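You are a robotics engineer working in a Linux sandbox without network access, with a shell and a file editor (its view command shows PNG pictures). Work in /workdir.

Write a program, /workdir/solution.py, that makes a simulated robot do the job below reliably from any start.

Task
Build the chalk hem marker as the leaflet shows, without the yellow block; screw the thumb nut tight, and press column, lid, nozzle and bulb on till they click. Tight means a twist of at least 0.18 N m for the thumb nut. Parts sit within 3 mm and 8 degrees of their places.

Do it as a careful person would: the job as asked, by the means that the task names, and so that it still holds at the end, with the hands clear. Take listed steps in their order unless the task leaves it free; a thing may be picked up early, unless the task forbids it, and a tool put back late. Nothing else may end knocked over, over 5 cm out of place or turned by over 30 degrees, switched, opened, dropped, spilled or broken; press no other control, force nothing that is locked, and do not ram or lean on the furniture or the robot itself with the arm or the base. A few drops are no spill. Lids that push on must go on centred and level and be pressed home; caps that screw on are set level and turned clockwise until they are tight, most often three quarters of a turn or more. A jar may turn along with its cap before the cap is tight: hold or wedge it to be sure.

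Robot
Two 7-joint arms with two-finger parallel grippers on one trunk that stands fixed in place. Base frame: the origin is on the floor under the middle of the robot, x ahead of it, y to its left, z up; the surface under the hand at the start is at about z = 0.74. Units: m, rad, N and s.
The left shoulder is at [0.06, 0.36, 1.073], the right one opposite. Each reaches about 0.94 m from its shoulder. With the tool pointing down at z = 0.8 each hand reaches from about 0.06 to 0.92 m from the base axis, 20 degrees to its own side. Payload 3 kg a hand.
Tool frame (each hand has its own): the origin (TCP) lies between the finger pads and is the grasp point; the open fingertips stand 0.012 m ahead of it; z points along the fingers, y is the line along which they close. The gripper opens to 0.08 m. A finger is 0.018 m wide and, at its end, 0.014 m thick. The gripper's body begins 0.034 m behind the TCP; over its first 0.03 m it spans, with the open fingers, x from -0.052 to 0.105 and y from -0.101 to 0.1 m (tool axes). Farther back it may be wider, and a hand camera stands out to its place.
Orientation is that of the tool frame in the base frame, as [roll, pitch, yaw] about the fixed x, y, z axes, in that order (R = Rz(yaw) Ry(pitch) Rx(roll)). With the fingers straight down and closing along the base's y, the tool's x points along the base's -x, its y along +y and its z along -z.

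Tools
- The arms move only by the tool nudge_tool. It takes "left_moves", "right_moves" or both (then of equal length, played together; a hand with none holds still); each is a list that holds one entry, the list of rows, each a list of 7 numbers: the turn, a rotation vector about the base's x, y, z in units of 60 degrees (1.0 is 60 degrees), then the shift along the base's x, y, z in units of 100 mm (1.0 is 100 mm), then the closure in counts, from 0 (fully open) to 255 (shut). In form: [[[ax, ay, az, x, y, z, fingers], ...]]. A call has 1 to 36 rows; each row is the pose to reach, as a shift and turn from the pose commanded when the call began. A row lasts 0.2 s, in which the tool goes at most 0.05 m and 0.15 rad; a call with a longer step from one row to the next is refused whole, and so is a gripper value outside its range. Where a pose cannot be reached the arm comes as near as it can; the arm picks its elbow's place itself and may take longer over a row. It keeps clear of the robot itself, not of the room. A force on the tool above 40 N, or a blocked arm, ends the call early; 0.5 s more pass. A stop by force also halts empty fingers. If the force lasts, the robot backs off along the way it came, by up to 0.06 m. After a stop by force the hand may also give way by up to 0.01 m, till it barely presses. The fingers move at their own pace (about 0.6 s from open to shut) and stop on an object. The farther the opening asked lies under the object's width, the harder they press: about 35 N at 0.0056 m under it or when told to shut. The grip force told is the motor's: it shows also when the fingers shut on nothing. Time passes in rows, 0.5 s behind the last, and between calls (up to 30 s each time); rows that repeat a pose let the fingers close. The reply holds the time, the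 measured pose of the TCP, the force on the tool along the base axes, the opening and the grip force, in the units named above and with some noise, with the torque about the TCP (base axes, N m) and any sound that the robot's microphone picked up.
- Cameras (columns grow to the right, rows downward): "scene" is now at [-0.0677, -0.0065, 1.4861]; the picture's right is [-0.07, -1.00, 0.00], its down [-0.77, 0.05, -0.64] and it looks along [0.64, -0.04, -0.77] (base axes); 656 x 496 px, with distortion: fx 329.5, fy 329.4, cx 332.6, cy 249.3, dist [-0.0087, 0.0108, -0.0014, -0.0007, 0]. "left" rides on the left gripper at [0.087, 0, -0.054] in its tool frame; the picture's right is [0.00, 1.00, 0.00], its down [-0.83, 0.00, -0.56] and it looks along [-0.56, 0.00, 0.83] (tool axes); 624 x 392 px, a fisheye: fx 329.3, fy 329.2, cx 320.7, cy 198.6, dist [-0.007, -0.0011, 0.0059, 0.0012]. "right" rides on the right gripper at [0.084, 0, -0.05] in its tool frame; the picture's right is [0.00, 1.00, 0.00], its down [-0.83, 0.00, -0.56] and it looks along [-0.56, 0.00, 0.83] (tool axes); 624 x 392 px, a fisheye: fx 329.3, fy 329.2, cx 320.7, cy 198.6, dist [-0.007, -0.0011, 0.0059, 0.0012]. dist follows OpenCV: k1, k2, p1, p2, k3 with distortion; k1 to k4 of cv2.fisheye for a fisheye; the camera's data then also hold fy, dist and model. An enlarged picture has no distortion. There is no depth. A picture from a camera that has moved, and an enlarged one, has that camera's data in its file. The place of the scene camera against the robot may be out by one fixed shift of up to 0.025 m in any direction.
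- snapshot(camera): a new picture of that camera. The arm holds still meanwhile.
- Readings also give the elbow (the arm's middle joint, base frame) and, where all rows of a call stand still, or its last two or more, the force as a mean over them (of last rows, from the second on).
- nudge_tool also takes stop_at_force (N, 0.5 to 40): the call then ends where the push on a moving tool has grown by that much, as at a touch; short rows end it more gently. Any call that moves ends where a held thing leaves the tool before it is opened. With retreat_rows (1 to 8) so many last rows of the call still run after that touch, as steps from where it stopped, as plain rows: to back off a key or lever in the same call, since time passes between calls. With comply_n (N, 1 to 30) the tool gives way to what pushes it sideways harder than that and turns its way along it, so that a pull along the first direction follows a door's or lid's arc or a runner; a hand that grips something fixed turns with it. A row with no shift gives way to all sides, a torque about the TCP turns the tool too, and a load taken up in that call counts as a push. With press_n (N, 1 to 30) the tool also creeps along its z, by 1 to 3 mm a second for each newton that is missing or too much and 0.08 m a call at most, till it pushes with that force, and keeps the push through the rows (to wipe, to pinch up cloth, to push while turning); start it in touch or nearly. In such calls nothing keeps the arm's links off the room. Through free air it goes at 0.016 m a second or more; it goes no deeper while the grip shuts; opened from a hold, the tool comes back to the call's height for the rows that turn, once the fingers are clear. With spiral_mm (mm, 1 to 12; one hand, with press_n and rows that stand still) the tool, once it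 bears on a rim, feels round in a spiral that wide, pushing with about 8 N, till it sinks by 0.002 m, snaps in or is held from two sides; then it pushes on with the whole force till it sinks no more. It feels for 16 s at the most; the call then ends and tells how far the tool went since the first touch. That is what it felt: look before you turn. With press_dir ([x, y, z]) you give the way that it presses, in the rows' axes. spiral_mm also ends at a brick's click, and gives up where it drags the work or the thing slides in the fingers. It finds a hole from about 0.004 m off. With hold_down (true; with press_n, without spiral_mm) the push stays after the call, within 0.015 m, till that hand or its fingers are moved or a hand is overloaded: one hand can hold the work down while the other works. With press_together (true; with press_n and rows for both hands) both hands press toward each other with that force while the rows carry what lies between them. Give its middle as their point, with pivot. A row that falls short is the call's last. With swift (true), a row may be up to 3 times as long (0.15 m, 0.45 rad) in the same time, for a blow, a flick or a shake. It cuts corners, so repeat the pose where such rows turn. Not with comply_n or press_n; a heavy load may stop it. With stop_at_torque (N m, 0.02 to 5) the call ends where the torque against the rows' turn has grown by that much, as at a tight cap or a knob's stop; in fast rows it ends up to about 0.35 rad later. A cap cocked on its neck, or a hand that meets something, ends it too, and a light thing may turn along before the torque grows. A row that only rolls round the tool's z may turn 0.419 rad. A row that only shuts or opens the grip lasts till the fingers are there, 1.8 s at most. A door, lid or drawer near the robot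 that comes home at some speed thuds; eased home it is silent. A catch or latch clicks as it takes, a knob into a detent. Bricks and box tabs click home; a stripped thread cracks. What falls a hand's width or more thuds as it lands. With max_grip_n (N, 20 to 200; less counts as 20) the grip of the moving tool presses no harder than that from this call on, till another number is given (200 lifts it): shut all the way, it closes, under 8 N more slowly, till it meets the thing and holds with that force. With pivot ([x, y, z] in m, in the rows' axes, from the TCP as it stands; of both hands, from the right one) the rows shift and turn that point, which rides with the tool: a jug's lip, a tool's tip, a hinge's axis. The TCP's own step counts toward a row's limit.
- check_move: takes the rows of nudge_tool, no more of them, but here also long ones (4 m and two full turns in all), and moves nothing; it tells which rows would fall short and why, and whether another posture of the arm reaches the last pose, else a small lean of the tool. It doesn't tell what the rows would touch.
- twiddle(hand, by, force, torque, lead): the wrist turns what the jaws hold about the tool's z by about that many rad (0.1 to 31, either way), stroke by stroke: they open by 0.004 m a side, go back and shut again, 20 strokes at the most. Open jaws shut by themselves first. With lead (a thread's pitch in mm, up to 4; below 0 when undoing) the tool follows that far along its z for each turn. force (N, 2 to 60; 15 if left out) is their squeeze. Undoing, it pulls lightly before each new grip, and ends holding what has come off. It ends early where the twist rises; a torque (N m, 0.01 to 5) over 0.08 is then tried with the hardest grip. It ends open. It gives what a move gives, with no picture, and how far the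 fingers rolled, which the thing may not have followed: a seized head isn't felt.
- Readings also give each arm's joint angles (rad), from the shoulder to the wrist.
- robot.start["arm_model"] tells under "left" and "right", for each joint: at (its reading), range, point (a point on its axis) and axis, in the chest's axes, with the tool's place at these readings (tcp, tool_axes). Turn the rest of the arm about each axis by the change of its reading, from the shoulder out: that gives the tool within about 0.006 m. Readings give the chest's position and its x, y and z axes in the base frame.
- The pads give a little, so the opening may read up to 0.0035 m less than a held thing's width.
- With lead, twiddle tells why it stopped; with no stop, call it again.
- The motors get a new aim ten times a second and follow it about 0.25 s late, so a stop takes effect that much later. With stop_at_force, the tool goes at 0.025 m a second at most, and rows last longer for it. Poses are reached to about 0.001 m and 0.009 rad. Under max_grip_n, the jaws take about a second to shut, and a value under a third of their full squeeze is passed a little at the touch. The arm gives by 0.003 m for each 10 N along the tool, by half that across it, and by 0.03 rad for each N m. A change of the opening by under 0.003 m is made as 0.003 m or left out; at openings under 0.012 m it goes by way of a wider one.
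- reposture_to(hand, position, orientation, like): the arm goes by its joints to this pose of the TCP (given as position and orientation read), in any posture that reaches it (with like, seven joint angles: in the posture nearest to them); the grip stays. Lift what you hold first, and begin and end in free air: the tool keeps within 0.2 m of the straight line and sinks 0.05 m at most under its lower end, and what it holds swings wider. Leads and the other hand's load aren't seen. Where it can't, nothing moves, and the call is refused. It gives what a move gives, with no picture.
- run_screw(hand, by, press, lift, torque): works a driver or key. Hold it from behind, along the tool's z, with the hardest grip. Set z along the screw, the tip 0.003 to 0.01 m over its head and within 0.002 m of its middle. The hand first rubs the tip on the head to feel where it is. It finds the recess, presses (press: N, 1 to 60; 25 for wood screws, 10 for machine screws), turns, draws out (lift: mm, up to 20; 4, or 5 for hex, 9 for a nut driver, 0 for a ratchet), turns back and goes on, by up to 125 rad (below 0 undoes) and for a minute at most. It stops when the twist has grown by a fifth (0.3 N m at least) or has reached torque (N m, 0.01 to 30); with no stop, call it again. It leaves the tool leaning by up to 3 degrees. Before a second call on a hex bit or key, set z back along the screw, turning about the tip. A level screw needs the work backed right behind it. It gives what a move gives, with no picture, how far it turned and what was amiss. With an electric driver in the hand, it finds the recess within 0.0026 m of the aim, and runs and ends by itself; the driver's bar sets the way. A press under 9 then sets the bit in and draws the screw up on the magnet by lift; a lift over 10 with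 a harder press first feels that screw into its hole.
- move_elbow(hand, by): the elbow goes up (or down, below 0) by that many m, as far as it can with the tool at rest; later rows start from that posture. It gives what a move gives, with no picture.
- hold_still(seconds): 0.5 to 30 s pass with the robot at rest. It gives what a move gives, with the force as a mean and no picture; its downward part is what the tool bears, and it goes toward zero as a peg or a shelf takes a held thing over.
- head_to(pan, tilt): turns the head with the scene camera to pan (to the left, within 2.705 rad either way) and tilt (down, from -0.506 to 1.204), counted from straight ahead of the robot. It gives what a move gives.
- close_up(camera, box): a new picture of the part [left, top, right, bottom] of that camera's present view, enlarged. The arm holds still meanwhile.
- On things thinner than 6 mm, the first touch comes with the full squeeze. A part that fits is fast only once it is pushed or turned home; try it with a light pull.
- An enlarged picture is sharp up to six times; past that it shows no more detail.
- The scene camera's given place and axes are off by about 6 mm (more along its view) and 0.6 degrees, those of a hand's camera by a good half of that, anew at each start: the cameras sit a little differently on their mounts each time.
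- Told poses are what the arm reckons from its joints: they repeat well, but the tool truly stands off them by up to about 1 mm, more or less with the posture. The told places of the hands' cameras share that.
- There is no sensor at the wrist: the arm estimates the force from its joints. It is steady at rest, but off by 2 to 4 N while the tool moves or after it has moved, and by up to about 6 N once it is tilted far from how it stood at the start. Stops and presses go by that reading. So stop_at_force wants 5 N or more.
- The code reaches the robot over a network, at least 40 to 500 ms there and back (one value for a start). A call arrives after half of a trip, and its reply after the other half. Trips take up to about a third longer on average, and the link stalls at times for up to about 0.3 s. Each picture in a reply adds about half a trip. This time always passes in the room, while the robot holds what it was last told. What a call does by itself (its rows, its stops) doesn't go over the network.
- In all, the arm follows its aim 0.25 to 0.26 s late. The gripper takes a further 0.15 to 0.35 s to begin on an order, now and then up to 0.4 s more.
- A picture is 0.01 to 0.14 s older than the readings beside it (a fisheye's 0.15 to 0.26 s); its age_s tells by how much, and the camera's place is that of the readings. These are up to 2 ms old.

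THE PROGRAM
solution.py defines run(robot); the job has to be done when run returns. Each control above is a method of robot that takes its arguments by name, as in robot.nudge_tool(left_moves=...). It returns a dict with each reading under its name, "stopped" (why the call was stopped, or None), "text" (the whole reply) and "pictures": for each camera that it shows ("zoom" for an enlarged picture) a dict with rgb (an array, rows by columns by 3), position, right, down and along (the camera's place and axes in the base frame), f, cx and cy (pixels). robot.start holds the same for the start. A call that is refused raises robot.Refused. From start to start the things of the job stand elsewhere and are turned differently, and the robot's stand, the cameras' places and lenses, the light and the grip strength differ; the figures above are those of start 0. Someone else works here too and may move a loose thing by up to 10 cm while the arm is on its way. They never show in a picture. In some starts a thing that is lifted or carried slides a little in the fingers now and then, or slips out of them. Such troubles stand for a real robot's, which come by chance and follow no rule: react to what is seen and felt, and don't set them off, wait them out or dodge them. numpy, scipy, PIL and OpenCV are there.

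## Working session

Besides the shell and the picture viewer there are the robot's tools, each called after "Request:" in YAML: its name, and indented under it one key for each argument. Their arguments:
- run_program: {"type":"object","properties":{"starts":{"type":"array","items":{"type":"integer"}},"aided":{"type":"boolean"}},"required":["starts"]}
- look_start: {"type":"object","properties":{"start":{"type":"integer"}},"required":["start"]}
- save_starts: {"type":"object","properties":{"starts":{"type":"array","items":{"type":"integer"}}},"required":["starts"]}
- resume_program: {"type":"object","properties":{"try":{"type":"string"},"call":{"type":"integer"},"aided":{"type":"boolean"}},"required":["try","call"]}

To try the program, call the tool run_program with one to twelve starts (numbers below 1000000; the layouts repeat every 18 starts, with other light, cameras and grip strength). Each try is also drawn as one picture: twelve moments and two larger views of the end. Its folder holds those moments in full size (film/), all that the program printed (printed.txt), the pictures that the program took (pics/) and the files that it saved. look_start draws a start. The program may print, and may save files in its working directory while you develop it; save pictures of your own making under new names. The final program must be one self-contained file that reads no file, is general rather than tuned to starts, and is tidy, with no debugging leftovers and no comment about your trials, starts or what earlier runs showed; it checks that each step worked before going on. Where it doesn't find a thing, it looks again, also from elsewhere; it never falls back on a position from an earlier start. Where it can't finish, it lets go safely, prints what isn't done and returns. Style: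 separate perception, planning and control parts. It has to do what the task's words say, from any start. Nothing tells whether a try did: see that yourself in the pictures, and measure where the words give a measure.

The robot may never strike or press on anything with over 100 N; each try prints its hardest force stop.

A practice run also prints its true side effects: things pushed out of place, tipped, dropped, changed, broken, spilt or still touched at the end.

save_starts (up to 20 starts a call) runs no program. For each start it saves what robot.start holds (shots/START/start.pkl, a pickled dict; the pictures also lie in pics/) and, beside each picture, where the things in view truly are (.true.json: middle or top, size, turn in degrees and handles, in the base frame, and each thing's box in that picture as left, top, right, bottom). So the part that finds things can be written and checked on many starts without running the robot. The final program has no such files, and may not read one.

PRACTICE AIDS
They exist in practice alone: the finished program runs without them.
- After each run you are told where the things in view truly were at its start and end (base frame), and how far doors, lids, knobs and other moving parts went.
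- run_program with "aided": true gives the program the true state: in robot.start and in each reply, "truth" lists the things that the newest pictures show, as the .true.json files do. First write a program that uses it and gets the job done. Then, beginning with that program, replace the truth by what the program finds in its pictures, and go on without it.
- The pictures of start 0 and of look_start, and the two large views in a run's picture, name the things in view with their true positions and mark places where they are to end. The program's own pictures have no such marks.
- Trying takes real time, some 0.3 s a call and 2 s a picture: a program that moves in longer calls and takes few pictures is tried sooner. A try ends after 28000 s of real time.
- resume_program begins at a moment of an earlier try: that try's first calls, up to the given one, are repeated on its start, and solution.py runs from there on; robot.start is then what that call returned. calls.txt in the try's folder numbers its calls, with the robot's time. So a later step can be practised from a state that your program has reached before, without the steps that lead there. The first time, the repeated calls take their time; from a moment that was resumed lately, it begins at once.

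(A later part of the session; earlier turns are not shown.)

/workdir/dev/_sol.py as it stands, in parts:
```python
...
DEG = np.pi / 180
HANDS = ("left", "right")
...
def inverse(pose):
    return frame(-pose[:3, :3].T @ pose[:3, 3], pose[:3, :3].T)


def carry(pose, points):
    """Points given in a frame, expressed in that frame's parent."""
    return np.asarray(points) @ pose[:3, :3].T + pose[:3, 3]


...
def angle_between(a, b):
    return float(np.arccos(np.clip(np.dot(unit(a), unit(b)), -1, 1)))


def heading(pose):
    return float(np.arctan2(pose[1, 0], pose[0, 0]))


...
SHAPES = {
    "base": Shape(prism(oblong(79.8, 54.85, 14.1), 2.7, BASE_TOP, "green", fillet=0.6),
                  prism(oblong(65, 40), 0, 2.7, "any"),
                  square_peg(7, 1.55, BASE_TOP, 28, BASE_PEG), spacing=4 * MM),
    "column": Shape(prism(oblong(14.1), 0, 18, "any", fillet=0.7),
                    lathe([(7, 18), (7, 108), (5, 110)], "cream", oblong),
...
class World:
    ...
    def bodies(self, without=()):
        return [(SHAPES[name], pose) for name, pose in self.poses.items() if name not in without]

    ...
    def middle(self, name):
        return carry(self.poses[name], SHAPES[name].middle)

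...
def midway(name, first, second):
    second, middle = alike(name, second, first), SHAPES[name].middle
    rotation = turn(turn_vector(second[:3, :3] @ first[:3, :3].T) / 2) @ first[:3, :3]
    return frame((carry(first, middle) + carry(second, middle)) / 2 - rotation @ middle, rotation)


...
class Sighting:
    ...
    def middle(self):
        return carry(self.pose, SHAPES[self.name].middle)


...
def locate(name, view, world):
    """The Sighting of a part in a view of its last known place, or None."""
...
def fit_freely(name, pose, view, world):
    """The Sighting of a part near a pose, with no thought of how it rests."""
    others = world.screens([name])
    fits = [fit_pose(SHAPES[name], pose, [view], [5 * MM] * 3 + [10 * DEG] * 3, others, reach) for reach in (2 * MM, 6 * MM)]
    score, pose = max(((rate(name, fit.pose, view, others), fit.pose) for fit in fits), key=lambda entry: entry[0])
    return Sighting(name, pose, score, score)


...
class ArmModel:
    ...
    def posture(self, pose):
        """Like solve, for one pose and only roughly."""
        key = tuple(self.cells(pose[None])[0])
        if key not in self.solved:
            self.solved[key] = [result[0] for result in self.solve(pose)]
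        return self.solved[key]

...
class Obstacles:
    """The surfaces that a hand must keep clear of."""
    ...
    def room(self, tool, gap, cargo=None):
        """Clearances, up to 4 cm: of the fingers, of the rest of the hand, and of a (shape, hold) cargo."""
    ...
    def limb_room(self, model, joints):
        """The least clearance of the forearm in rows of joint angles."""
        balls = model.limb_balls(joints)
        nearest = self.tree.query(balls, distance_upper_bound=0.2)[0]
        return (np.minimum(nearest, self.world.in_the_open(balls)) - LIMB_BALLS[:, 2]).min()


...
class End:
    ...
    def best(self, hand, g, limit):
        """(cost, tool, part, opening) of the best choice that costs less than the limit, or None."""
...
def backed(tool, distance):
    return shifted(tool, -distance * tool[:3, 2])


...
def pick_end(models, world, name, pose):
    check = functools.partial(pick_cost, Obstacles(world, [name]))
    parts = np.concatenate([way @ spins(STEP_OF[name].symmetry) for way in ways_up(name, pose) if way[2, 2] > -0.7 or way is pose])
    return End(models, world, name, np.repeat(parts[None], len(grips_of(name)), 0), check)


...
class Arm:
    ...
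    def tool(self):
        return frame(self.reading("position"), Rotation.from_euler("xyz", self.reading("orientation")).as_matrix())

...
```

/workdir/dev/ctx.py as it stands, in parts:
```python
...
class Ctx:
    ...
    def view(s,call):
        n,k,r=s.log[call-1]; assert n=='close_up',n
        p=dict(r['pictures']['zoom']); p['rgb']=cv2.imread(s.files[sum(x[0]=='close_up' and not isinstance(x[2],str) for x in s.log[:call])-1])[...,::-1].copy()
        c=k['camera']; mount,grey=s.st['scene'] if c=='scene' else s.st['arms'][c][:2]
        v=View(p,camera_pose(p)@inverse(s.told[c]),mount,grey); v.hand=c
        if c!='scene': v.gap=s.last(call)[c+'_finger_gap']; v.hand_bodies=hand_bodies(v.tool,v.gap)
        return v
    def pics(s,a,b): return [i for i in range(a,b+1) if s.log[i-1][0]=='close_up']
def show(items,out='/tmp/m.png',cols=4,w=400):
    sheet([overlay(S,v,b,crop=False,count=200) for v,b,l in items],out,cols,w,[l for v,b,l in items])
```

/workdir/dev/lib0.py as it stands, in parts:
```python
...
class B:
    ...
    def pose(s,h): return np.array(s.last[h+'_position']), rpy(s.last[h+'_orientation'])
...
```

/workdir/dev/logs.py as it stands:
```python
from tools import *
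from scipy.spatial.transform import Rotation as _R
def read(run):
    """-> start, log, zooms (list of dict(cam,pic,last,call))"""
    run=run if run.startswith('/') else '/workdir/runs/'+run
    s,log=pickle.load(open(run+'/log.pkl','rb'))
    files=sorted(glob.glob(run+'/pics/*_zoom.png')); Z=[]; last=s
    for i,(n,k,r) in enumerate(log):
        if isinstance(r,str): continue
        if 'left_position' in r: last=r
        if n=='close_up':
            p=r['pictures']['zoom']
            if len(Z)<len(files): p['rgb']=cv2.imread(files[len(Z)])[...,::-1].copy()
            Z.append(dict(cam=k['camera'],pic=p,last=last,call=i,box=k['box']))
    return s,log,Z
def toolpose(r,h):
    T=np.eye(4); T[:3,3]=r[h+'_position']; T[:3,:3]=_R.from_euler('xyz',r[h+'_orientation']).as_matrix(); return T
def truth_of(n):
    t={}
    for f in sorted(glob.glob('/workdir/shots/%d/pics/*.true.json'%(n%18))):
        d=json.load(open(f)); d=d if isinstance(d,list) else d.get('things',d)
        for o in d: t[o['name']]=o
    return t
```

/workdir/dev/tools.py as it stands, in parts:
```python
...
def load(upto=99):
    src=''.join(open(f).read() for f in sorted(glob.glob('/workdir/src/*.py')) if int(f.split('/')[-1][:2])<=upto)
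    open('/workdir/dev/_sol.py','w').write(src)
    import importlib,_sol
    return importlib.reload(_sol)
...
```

View /tmp/m.png

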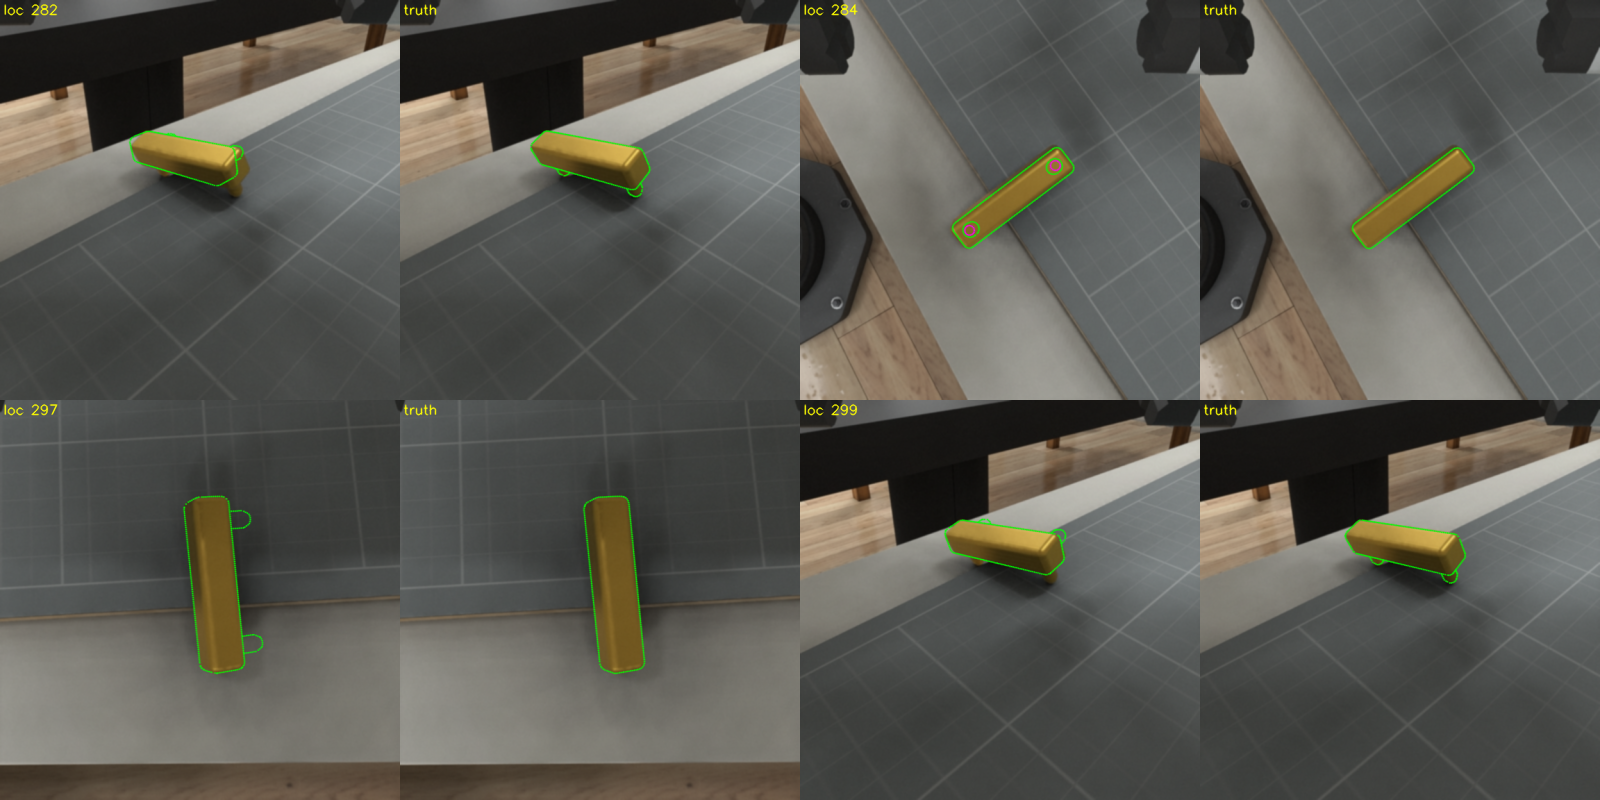

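```bash
cd /workdir/dev && cat > t20.py <<'EOF'
from ctx import *
def why(c,name):
    models,w=c.models,c.world; pose=w.poses[name]
    print('==',name,'mid',w.middle(name).round(3),'in board',carry(inverse(w.board),w.middle(name)).round(3),'z',pose[:3,2].round(2),'y',pose[:3,1].round(2),'low',(carry(pose,SHAPES[name].corners)[:,2]).min().round(4),'base',w.middle('base').round(2),'leaflet',w.poses['leaflet'][:3,3].round(3),round(heading(w.poses['leaflet'])/DEG))
    own=carry(pose,SHAPES[name].points)
    print('  near',{o:round(cKDTree(carry(w.poses[o],SHAPES[o].points)).query(own)[0].min()*1e3) for o in w.poses if o!=name and cKDTree(carry(w.poses[o],SHAPES[o].points)).query(own)[0].min()<0.06})
    pick=pick_end(models,w,name,pose)
    for h in HANDS:
        fin=[g for g in range(len(pick.grips)) if np.isfinite(pick.bounds[h][g].min())]
        ok=[(g,r) for g in fin for r in [pick.best(h,g,20)] if r]
        lean=lambda g:round(angle_between(pick.grips[g].tool[:3,2],-Z)/DEG)
        print('  ',h,'bounds ok',len(fin),'of',len(pick.grips),'pick ok',len(ok),sorted({(round(r[0]),lean(g),round(pick.grips[g].width*1e3)) for g,r in ok})[:8])
        if fin and not ok:
            ob=Obstacles(w,[name]); R=[]
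            for g in fin:
                for k in np.flatnonzero(np.isfinite(pick.bounds[h][g])):
                    T=pick.tools[g,k]; R.append((*np.min([ob.room(backed(T,d),pick.grips[g].width+0.006)[:2] for d in (0,.015,.035,.055)],0),ob.limb_room(models[h],models[h].posture(T)[0]),lean(g),angle_between(T[:3,2],-Z)/DEG))
            R=np.array(R); R[:,:3]*=1e3; print('     best (fingers, body, limb, lean, slant)',R[np.argsort(-np.min(R[:,:3]-(1.2,1.5,15),1))[:3]].round(1).tolist())
def studied(c,name,calls):
    w=c.world; vs=[c.view(k) for k in calls]; out=[]
    for v in vs:
        s=locate(name,v,w); out.append(fit_freely(name,s.pose,v,w))
    w.poses[name]=midway(name,out[0].pose,out[1].pose); return vs
if __name__=='__main__':
    items=[]
    c=Ctx('019_start23','pipe'); c.world.doubtful.add('pipe'); vs=studied(c,'pipe',c.pics(297,300)); why(c,'pipe'); items+=[(v,c.world.bodies(),'23') for v in vs]
    c=Ctx('019_start24','bulb'); vs=studied(c,'bulb',c.pics(346,350)); why(c,'bulb'); items+=[(v,c.world.bodies(),'24') for v in vs]
    show(items)
EOF
export OMP_NUM_THREADS=1 OPENBLAS_NUM_THREADS=1; time python3 t20.py; grep -n "refresh\|=====" ../runs/019_start23/notes.txt | cut -c1-60 | head -14; python3 - <<'EOF'
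import pickle
s,log=pickle.load(open('/workdir/runs/019_start23/log.pkl','rb')); last=None
for i,(n,k,r) in enumerate(log,1):
    for o in (r.get('truth') or []) if not isinstance(r,str) else []:
        if o['name']=='feed pipe' and (o['centre'],o.get('tilt'))!=last: last=(o['centre'],o.get('tilt')); print(i,o['centre'],o.get('tilt'),o['yaw'])
EOF
```

```text
== pipe mid [ 0.875 -0.179  0.745] in board [ 0.182 -0.239 -0.004] z [ 1.   -0.09 -0.  ] y [0.09 1.   0.  ] low 0.7391 base [0.73 0.06 0.76] leaflet [0.94  0.019 0.74 ] -13
  near {'rests': 48, 'leaflet': 10}
   left bounds ok 0 of 1007 pick ok 0 []
   right bounds ok 4 of 1007 pick ok 0 []
     best (fingers, body, limb, lean, slant) [[1.7, 0.0, 73.5, 112.0, 21.9], [1.7, 0.0, 73.5, 112.0, 21.9], [1.7, 0.0, 73.5, 112.0, 21.9]]
== bulb mid [ 0.859 -0.226  0.756] in board [ 0.215 -0.186  0.008] z [-0.37 -0.91  0.21] y [0.33 0.08 0.94] low 0.7382 base [ 0.68 -0.07  0.76] leaflet [ 0.895 -0.072  0.739] -9
  near {'leaflet': 1}
   left bounds ok 0 of 2170 pick ok 0 []
   right bounds ok 652 of 2170 pick ok 0 []
     best (fingers, body, limb, lean, slant) [[0.4, 1.4, 25.1, 70.0, 24.2], [0.0, 4.8, 52.7, 60.0, 23.1], [0.0, 6.4, 52.7, 60.0, 23.1]]
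3:[21] ===== column t=31
12:[38] ===== blue block t=79
21:[56] ===== red block t=116
29:[72] ===== carriage t=148
39:[94] ===== sleeve t=197
50:[115] ===== nut t=254
75:[200] ===== jar t=416
84:[220] ===== sieve t=452
92:[239] ===== lid t=488
102:[260] ===== nozzle t=530
117:[296] ===== pipe t=611
120:[308] refresh 0.88 {'yellow block': (0.92, 3), 'bulb': (
124:[323] refresh 0.88 {'bulb': (0.93, 1), 'yellow block': (
128:[339] refresh 0.87 {'yellow block': (0.92, 3), 'bulb': (
1 [0.86, -0.175, 0.755] 13 165.0
34 [0.86, -0.175, 0.755] 14 165.0
45 [0.875, -0.18, 0.746] 90 145.0
real	0m23.441s
user	0m23.185s
sys	0m0.220s
```

View /tmp/m.png

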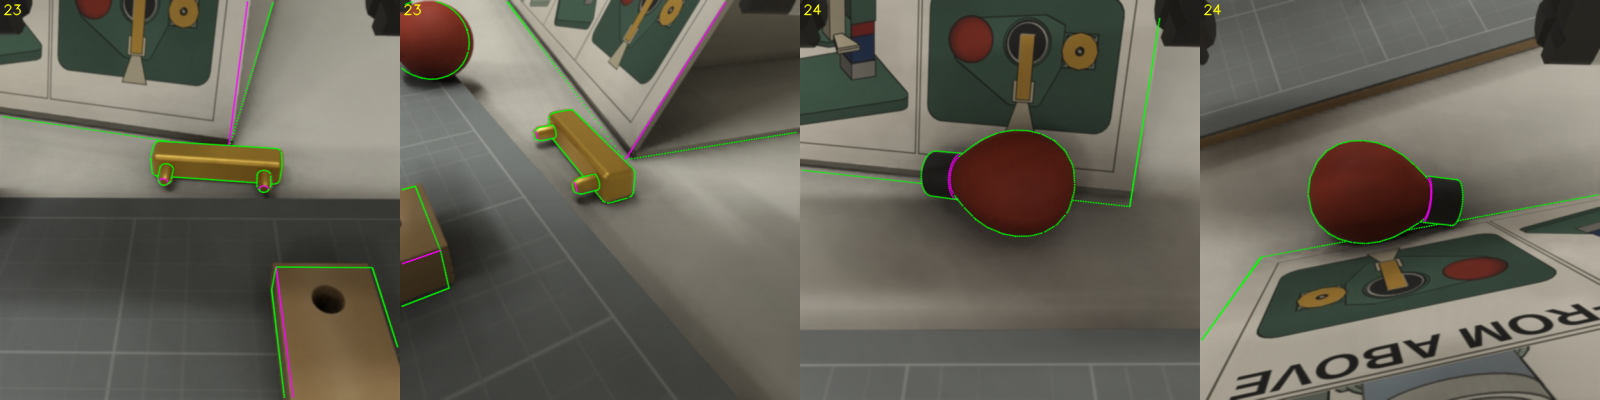

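```bash
cd /workdir; wc -l src/*.py; cat src/00_head.py src/10_frames.py
```

```text
    23 src/00_head.py
    67 src/10_frames.py
   111 src/20_mesh.py
    78 src/25_parts.py
    93 src/27_world.py
   121 src/28_steps.py
   240 src/30_fit.py
   463 src/35_find.py
   168 src/50_arm.py
   133 src/55_route.py
   304 src/60_grasp.py
   224 src/70_control.py
   282 src/80_look.py
   239 src/85_handle.py
   103 src/90_job.py
  2649 total
"""Builds the chalk hem marker with two arms.

The file has five parts: geometry (frames and the shapes of all things),
perception (finding those shapes in pictures), planning (reach, clearance,
grasps and views), control (moving the arms) and the job itself.
Lengths are in metres, except in the tables of shapes, which are in mm.
"""
import copy
import functools
import itertools
from dataclasses import dataclass, replace

import cv2
import numpy as np
from scipy.spatial import ConvexHull, cKDTree
from scipy.spatial.transform import Rotation

MM = 0.001
DEG = np.pi / 180
HANDS = ("left", "right")
X, Y, Z = np.eye(3)


# =============================================================================
# Geometry: frames
# =============================================================================

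def unit(v):
    return v / np.maximum(np.linalg.norm(v, axis=-1, keepdims=True), 1e-12)


def turn(vector):
    """Rotation matrix of a rotation vector."""
    return Rotation.from_rotvec(vector).as_matrix()


def turn_vector(matrix):
    return Rotation.from_matrix(matrix).as_rotvec()


def swing(a, b):
    """The shortest rotation that takes direction a to direction b."""
    axis = np.cross(a, b)
    return turn(unit(axis) * np.arctan2(np.linalg.norm(axis), np.dot(a, b)))


def frame(position=(0, 0, 0), rotation=None):
    pose = np.eye(4)
    pose[:3, 3] = position
    if rotation is not None:
        pose[:3, :3] = rotation
    return pose


def inverse(pose):
    return frame(-pose[:3, :3].T @ pose[:3, 3], pose[:3, :3].T)


def carry(pose, points):
    """Points given in a frame, expressed in that frame's parent."""
    return np.asarray(points) @ pose[:3, :3].T + pose[:3, 3]


def shifted(pose, shift):
    return frame(pose[:3, 3] + shift, pose[:3, :3])


def turned(pose, rotation, about):
    """The pose after a rotation about a point, both in the parent frame."""
    return frame(about + rotation @ (pose[:3, 3] - about), rotation @ pose[:3, :3])


def level(pose):
    """The nearest pose whose z is upright."""
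    return frame(pose[:3, 3], swing(pose[:3, 2], Z) @ pose[:3, :3])


def angle_between(a, b):
    return float(np.arccos(np.clip(np.dot(unit(a), unit(b)), -1, 1)))


def heading(pose):
    return float(np.arctan2(pose[1, 0], pose[0, 0]))


def ramp(value, low, high):
    """0 at low, 1 at high, linear between; low may be the larger."""
    return np.clip((value - low) / (high - low), 0, 1)
```

```bash
cd /workdir; cat src/25_parts.py src/27_world.py src/28_steps.py
```

```text
def resampled(polygon, pieces):
    """The polygon with each side cut into so many pieces, to loft it to a round outline."""
    ends = np.roll(polygon, -1, 0)
    return np.array([a + (b - a) * k / pieces for a, b in zip(polygon, ends) for k in range(pieces)])


def square_tube(half, height, colour, fillet=0.65):
    return lathe([(half, 0), (half, height), (7.5, height), (7.5, 0)], colour, oblong, fillet=fillet, hollow=True)


def square_peg(half, chamfer, bottom, top, at):
    return lathe([(half, bottom), (half, top - chamfer), (half - chamfer, top)], "any", oblong, at=at)


def rounded_bar(half_x, half_y, bottom, top, radius, colour):
    steps = [(radius * (1 - np.sin(a * DEG)), radius * (1 - np.cos(a * DEG))) for a in (10, 35, 62, 90)]
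    levels = [(inset, bottom + rise) for inset, rise in steps] + [(inset, top - rise) for inset, rise in steps[::-1]]
    return loft([(oblong(half_x - inset, half_y - inset, radius - inset), z) for inset, z in levels], colour)


# Each shape has its origin in the middle of its underside and stands as it does in the marker.
BASE_TOP = 13.1
BASE_PEG, CUP, NOZZLE_PEG, BULB_PEG = (48, 12), (-44, 4), (-44, -36), (-92, 4)
PLATE = [(-14, 19.9), (-29, 26.9), (-100.6, 20.6), (-105.5, 15.8), (-105.5, -12.2), (-56, -47.9), (-30.3, -47.9),
         (-14, -13.7)]
FAN = [(4.9, -9), (-4.9, -9), (-11.9, -33), (-11.9, -35.9), (11.9, -35.9), (11.9, -33)]
BULB = [(8.95, 0), (8.95, 12), (7.95, 12.01), (9.55, 14), (12.5, 18), (15.7, 23), (17.8, 28), (18.9, 33),
        (19, 38), (18.15, 43), (16.5, 47), (13.5, 51), (9.3, 54), (3, 55.9)]
NOZZLE = [(resampled(oblong(half), 6), z) for half, z in ((4.4, 10), (4.4, 0), (9, 0), (9, 49))] \
    + [(np.roll(disc(radius, 24), -3, 0), z) for radius, z in ((4.15, 49), (3.45, 48.3), (3.45, 40))]
SHAPES = {
    "base": Shape(prism(oblong(79.8, 54.85, 14.1), 2.7, BASE_TOP, "green", fillet=0.6),
                  prism(oblong(65, 40), 0, 2.7, "any"),
                  square_peg(7, 1.55, BASE_TOP, 28, BASE_PEG), spacing=4 * MM),
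    "column": Shape(prism(oblong(14.1), 0, 18, "any", fillet=0.7),
                    lathe([(7, 18), (7, 108), (5, 110)], "cream", oblong),
                    lathe([(3, 110), (3, 123.5), (2, 125)], "any")),
    "blue block": Shape(square_tube(13, 28, "blue")),
    "red block": Shape(square_tube(13, 14.1, "red")),
    "yellow block": Shape(square_tube(13, 20, "brass")),
    "carriage": Shape(square_tube(13.95, 30, "green", fillet=0.8),
                      prism(PLATE, 0, 5, "green", fillet=1),
                      lathe([(19.5, 5), (19.5, 15.1), (16.7, 15.1), (16.7, 5)], "green", at=CUP, hollow=True, fillet=0.5),
                      square_peg(4, 1.2, 5, 15, NOZZLE_PEG),
                      lathe([(3.95, 5), (3.95, 12.4), (2.8, 15)], "brass", at=BULB_PEG)),
    "sleeve": Shape(square_tube(11.9, 22.1, "black")),
    "nut": Shape(loft([(resampled(disc(15.1, 12), 3), 0), (resampled(disc(15.1, 12), 3), 11.05),
                       (disc(3.3, 36), 11.05), (disc(3.3, 36), 0)], "brass", hollow=True)),
    "jar": Shape(lathe([(14.7, 0), (16, 1.6), (16, 13), (16, 27), (16, 34), (13.5, 34), (13.5, 41), (12.7, 42),
                        (10.75, 42), (10.75, 26)], ["white"] * 2 + ["blue"] + ["white"] * 5 + ["any"])),
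    "sieve": Shape(lathe([(8.85, 0), (9.8, 0.95), (9.8, 13), (8.75, 13), (8.75, 10.5)], "brass")),
    "lid": Shape(lathe([(17.2, 0), (17.2, 14), (16.2, 15), (4.15, 15), (3.45, 14.3), (3.45, 8), (14, 8), (14, 0)],
                       "black", hollow=True)),
    "nozzle": Shape(loft(NOZZLE, "cream"), prism(FAN, 0, 6.1, "cream", fillet=0.9)),
    "pipe": Shape(rounded_bar(6, 27, 8, 20, 2.5, "brass"),
                  *[lathe([(1.8, 0), (2.75, 1.9), (2.75, 8)], "brass", at=(0, y)) for y in (-20, 20)]),
    "bulb": Shape(lathe(BULB, ["black"] * 2 + ["red"] * 11)),
}

FINGER = Shape(prism([(9, 0), (9, 14), (-9, 14), (-9, 0)], -6.5, 10, "black"),
               loft([([(10.5, 14), (10.5, 26), (-10.5, 26), (-10.5, 14)], -34),
                     ([(10.3, 16), (10.3, 26), (-10.3, 26), (-10.3, 16)], -22),
                     ([(9, 8), (9, 16), (-9, 16), (-9, 8)], -6.5)], "any"))
OPEN_PADS = Shape(*[loft([(side * (oblong(8.8, thick / 2) + (0, 40.05 + thick / 2)), z)
                          for thick, z in ((8.53, -5.2), (9.77, 9.8))], "black") for side in (1, -1)])
PAD_MIDDLE, PAD_HALF = 3 * MM, 8.8 * MM     # the middle of a pad lies this far ahead of the TCP
PALM = Shape(prism(oblong(21, 102), -100, -33, "any"), spacing=20 * MM)


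def finger_poses(gap):
    return [frame(side * gap / 2 * Y, np.diag([side, side, 1.0])) for side in (1, -1)]


def hand_bodies(tool, gap):
    """The parts of a hand that its own camera sees."""
    return [(FINGER, tool @ pose) for pose in finger_poses(gap)] + [(PALM, tool)]


# The work board: origin in the middle of its top, x across it (away from the robot), y along it.
BOARD_HALF = np.array([0.16, 0.40])
BOARD_THICKNESS = 0.009
BOARD_TOP = 0.749
BOARD = Shape(prism(oblong(*BOARD_HALF / MM), -0.2, 0, "grey"), spacing=50 * MM)
BOARD_RIM = np.c_[resampled(oblong(*BOARD_HALF), 200), np.zeros(800)]
SHAPES["rests"] = Shape(prism(oblong(32, 14), 0, 12, "wood", at=(90, -270)),
                        lathe([(3.5, 0), (3.5, 9)], "wood", at=(92, -160)))

# The leaflet leans back on its stand: origin on the table under its lower edge, x away from the robot.
LEAFLET_SHEET = frame(rotation=turn(30 * DEG * Y))
LEAFLET_COLUMNS = np.linspace(-201.5, 201.5, 6) * MM      # the lines between its panels, on the sheet
LEAFLET_ROWS = np.linspace(12, 274, 4) * MM
SHAPES["leaflet"] = Shape(loft([(oblong(96, 210) + (96, 0), 0), (oblong(3, 210) + (156, 0), 265)], "any"),
                          spacing=7 * MM)


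TABLE_END, TABLE_BACK = 0.715, 0.53     # how far from the board's middle walls and furniture may begin
DECKS = {"base": ((0, 0, BASE_TOP), (80, 55)), "carriage": ((-58, -8, 5), (47, 34))}


class World:
    """What is known of the table: the board's pose, and the poses of the things that were found."""

    def __init__(self, board):
        self.board = board
        self.poses = {"rests": board}
        self.built = ["base"]       # the parts that are together
        self.doubtful = set()       # the loose parts that need a closer look before they are taken

    def bodies(self, without=()):
        return [(SHAPES[name], pose) for name, pose in self.poses.items() if name not in without]

    def screens(self, without=()):
        """All that can hide something from a camera."""
        return self.bodies(without) + [(BOARD, shifted(self.board, -MM * Z))]

    def middle(self, name):
        return carry(self.poses[name], SHAPES[name].middle)

    def off_board(self, points):
        """How far points lie outside the board's outline (below 0: inside)."""
        return (np.abs(carry(inverse(self.board), points)[..., :2]) - BOARD_HALF).max(-1)

    def floor(self, points):
        """Height of the board, or of the table beside it, under points."""
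        return self.board[2, 3] - BOARD_THICKNESS * (self.off_board(points) > 0)

    def in_the_open(self, points):
        """Distance of points from the ground under them, and from the room round the table."""
        local = carry(inverse(self.board), points)
        return np.minimum(points[..., 2] - self.floor(points),
                          np.minimum(TABLE_END - np.abs(local[..., 1]), TABLE_BACK - local[..., 0]))

    def decks(self):
        """The plates of the marker on which a part may come to lie: the middle of each top, and its half sizes."""
        return [(self.poses[name] @ frame(np.array(middle) * MM), np.array(half) * MM)
                for name, (middle, half) in DECKS.items() if name in self.built and name in self.poses]

    def over_ground(self, points):
        """Distance of points from the table, the board and the decks (below 0: inside)."""
        distance = points[..., 2] - (self.board[2, 3] - BOARD_THICKNESS)
        for top, half in [(self.board, BOARD_HALF)] + self.decks():
            local = carry(inverse(top), points)
            beside, above = (np.abs(local[..., :2]) - half).max(-1), np.maximum(local[..., 2], -12 * MM - local[..., 2])
            outside = np.hypot(np.maximum(beside, 0), np.maximum(above, 0))
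            distance = np.minimum(distance, outside + np.minimum(np.maximum(beside, above), 0))
        return distance

    def rested(self, shape, pose):
        """The pose raised or lowered till the shape just touches the board or the table."""
        points = carry(pose, shape.probes)
        return shifted(pose, (self.floor(points) - points[:, 2]).max() * Z)

    def without(self, names):
        """A copy that knows nothing of these things."""
        world = World(self.board)
        world.poses = {name: pose for name, pose in self.poses.items() if name not in names}
        world.built = [name for name in self.built if name not in names]
        return world

    def move(self, motion):
        self.board = motion @ self.board
        self.poses = {name: motion @ pose for name, pose in self.poses.items()}

    def correct(self, name, pose):
        """Takes a built part's new place and heading; the others follow it along the board."""
        old = self.poses[name]
        spin = turn(turn_vector(pose[:3, :3] @ old[:3, :3].T)[2] * Z)
        motion = turned(frame((pose - old)[:3, 3] * (1, 1, 0)), spin, pose[:3, 3])
        self.poses.update({other: motion @ self.poses[other] for other in self.built})


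ROUND = 24      # the symmetry that stands for a round thing


@dataclass
class Pinch:
    """Two faces by which the pads may take a part (lengths in mm)."""
    width: float
    low: float              # the stretch of the part's height that they cover
    high: float
    breadth: float = 0      # half their breadth; 0 on a round part
    spin: float = 0         # the pads close along the part's y, turned so many degrees about its z
    tip: float = 0          # and tipped by so many toward its z


@dataclass
class Step:
    """One step of the leaflet (lengths in mm)."""
    name: str
    on: str                 # the part that takes it
    place: tuple            # its origin in that part's frame
    entry: float            # how far over its place it first meets what guides it
    symmetry: int           # how many turns about its axis leave it alike
    pinches: list
    drop: float = 0         # how far it may slide down its guide once it is let go
    fixing: str = "rests"   # or "clicks", or "screws"
    righting: float = 20    # let go with this lean (degrees), it settles on its foot

    @property
    def reach(self):
        """How far over its place (m) the part may be when it has gone in as far as it goes freely."""
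        return {"rests": self.drop + 2.5, "clicks": 5, "screws": 8.5}[self.fixing] * MM


def square(width, low, high):
    return [Pinch(width, low, high, width / 2, spin) for spin in (0, 90)]


STEPS = [
    Step("column", "base", (*BASE_PEG, 14), 14, 4, square(14, 70, 107)[:1], fixing="clicks", righting=0),
    Step("blue block", "column", (0, 0, 18), 107, 4, square(26, 0, 28)[:1], drop=48),
    Step("red block", "column", (0, 0, 46), 79, 4, square(26, 0, 14)[:1], drop=34),
    Step("carriage", "column", (0, 0, 60), 65, 1, square(28, 12, 30), drop=4, righting=10),
    Step("sleeve", "column", (0, 0, 90), 35, 4, square(24, 0, 22)[:1]),
    Step("nut", "column", (0, 0, 112), 13, ROUND, [Pinch(29.5, 0, 11)], fixing="screws", righting=30),
    Step("jar", "carriage", (*CUP, 5), 10, ROUND, [Pinch(32, 12, 34)], righting=10),
    Step("sieve", "jar", (0, 0, 26), 16, ROUND, [Pinch(19.6, 1, 13)], drop=13, righting=30),
    Step("lid", "jar", (0, 0, 34), 8, ROUND, [Pinch(34.4, 0, 14)], fixing="clicks", righting=30),
    Step("nozzle", "carriage", (*NOZZLE_PEG, 5), 10, 1,
         square(18, 16, 49) + [Pinch(49, 15.5, 33.5, 9, spin, 90) for spin in (0, 90)], fixing="clicks", righting=5),
    Step("pipe", "carriage", (-44, -16, 46), 8, 2, [Pinch(12, 10, 18, 10, 90), Pinch(54, 10, 18, 4)], righting=0),
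    Step("bulb", "carriage", (*BULB_PEG, 5), 10, ROUND,
         [Pinch(38, 30, 41), Pinch(39.5, 31, 40, tip=25), Pinch(39.5, 31, 40, tip=-25), Pinch(56, 24, 32, 4, tip=90)],
         fixing="clicks", righting=0),
]
STEP_OF = {step.name: step for step in STEPS}
SYMMETRY = {"base": 1, "yellow block": 4, **{step.name: step.symmetry for step in STEPS}}
SQUASH = {"bulb": 4.5 * MM}     # how far a soft part is pressed in, to carry it
TWO_WAY_UP = ("blue block", "red block", "yellow block", "sleeve", "nut")
MAIN_COLOUR = {name: COLOURS[np.bincount(SHAPES[name].point_colours)[1:].argmax() + 1] for name in SYMMETRY}
MAIN_COLOUR["jar"] = "blue"


def spins(symmetry):
    """The poses about z that leave a part of this symmetry alike."""
    return np.array([frame(rotation=turn(2 * np.pi * k / symmetry * Z)) for k in range(symmetry)])


def nearest_spin(pose, symmetry, like):
    """The same part, with its frame spun to agree best with another frame."""
    local = pose[:3, :3].T @ like[:3, :3]
    angle = np.arctan2(local[1, 0] - local[0, 1], local[0, 0] + local[1, 1])
    if symmetry != ROUND:
        angle = np.round(angle * symmetry / (2 * np.pi)) * 2 * np.pi / symmetry
    return pose @ frame(rotation=turn(angle * Z))


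def seat_of(step, world):
    """Where a step's part belongs, going by the parts that take it."""
    seat = world.poses[step.on] @ frame(np.array(step.place) * MM)
    if step.name == "pipe":
        ends = [carry(world.poses[name], (0, 0, SHAPES[name].corners[:, 2].max())) for name in ("lid", "nozzle")]
        middle = np.mean(ends, 0)
        rotation = swing(seat[:3, 1], unit(ends[0] - ends[1])) @ seat[:3, :3]
        return frame(middle - step.entry * MM * rotation[:, 2], rotation)
    return seat


def guide_spots(step, world):
    """For each part that takes a step's part, points round the top of its peg or mouth."""
    seat = seat_of(step, world)
    top = carry(seat, step.entry * MM * Z)
    spots = {}
    for name in ("lid", "nozzle") if step.name == "pipe" else (step.on,):
        points = carry(world.poses[name], SHAPES[name].corners)
        points = points[np.abs(points[:, 2] - top[2]) < 2.5 * MM]
        spots[name] = points[np.linalg.norm(points - top, axis=1) < (0.04 if step.name == "pipe" else 0.021)]
    return spots


def ways_up(name, pose):
    """A part's pose, and that pose turned over if the part is alike both ways up."""
    return [pose] + [pose @ turned(np.eye(4), turn(np.pi * X), SHAPES[name].middle)] * (name in TWO_WAY_UP)


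def alike(name, pose, like):
    """The pose of the same lying part that is nearest to another, going by the part's symmetry."""
    return nearest_spin(max(ways_up(name, pose), key=lambda way: way[:3, 2] @ like[:3, 2]), SYMMETRY[name], like)


def apart(name, first, second):
    """How far any point of a part is from itself at another pose."""
    corners = SHAPES[name].corners
    return np.linalg.norm(carry(alike(name, first, second), corners) - carry(second, corners), axis=1).max()


def midway(name, first, second):
    second, middle = alike(name, second, first), SHAPES[name].middle
    rotation = turn(turn_vector(second[:3, :3] @ first[:3, :3].T) / 2) @ first[:3, :3]
    return frame((carry(first, middle) + carry(second, middle)) / 2 - rotation @ middle, rotation)
```

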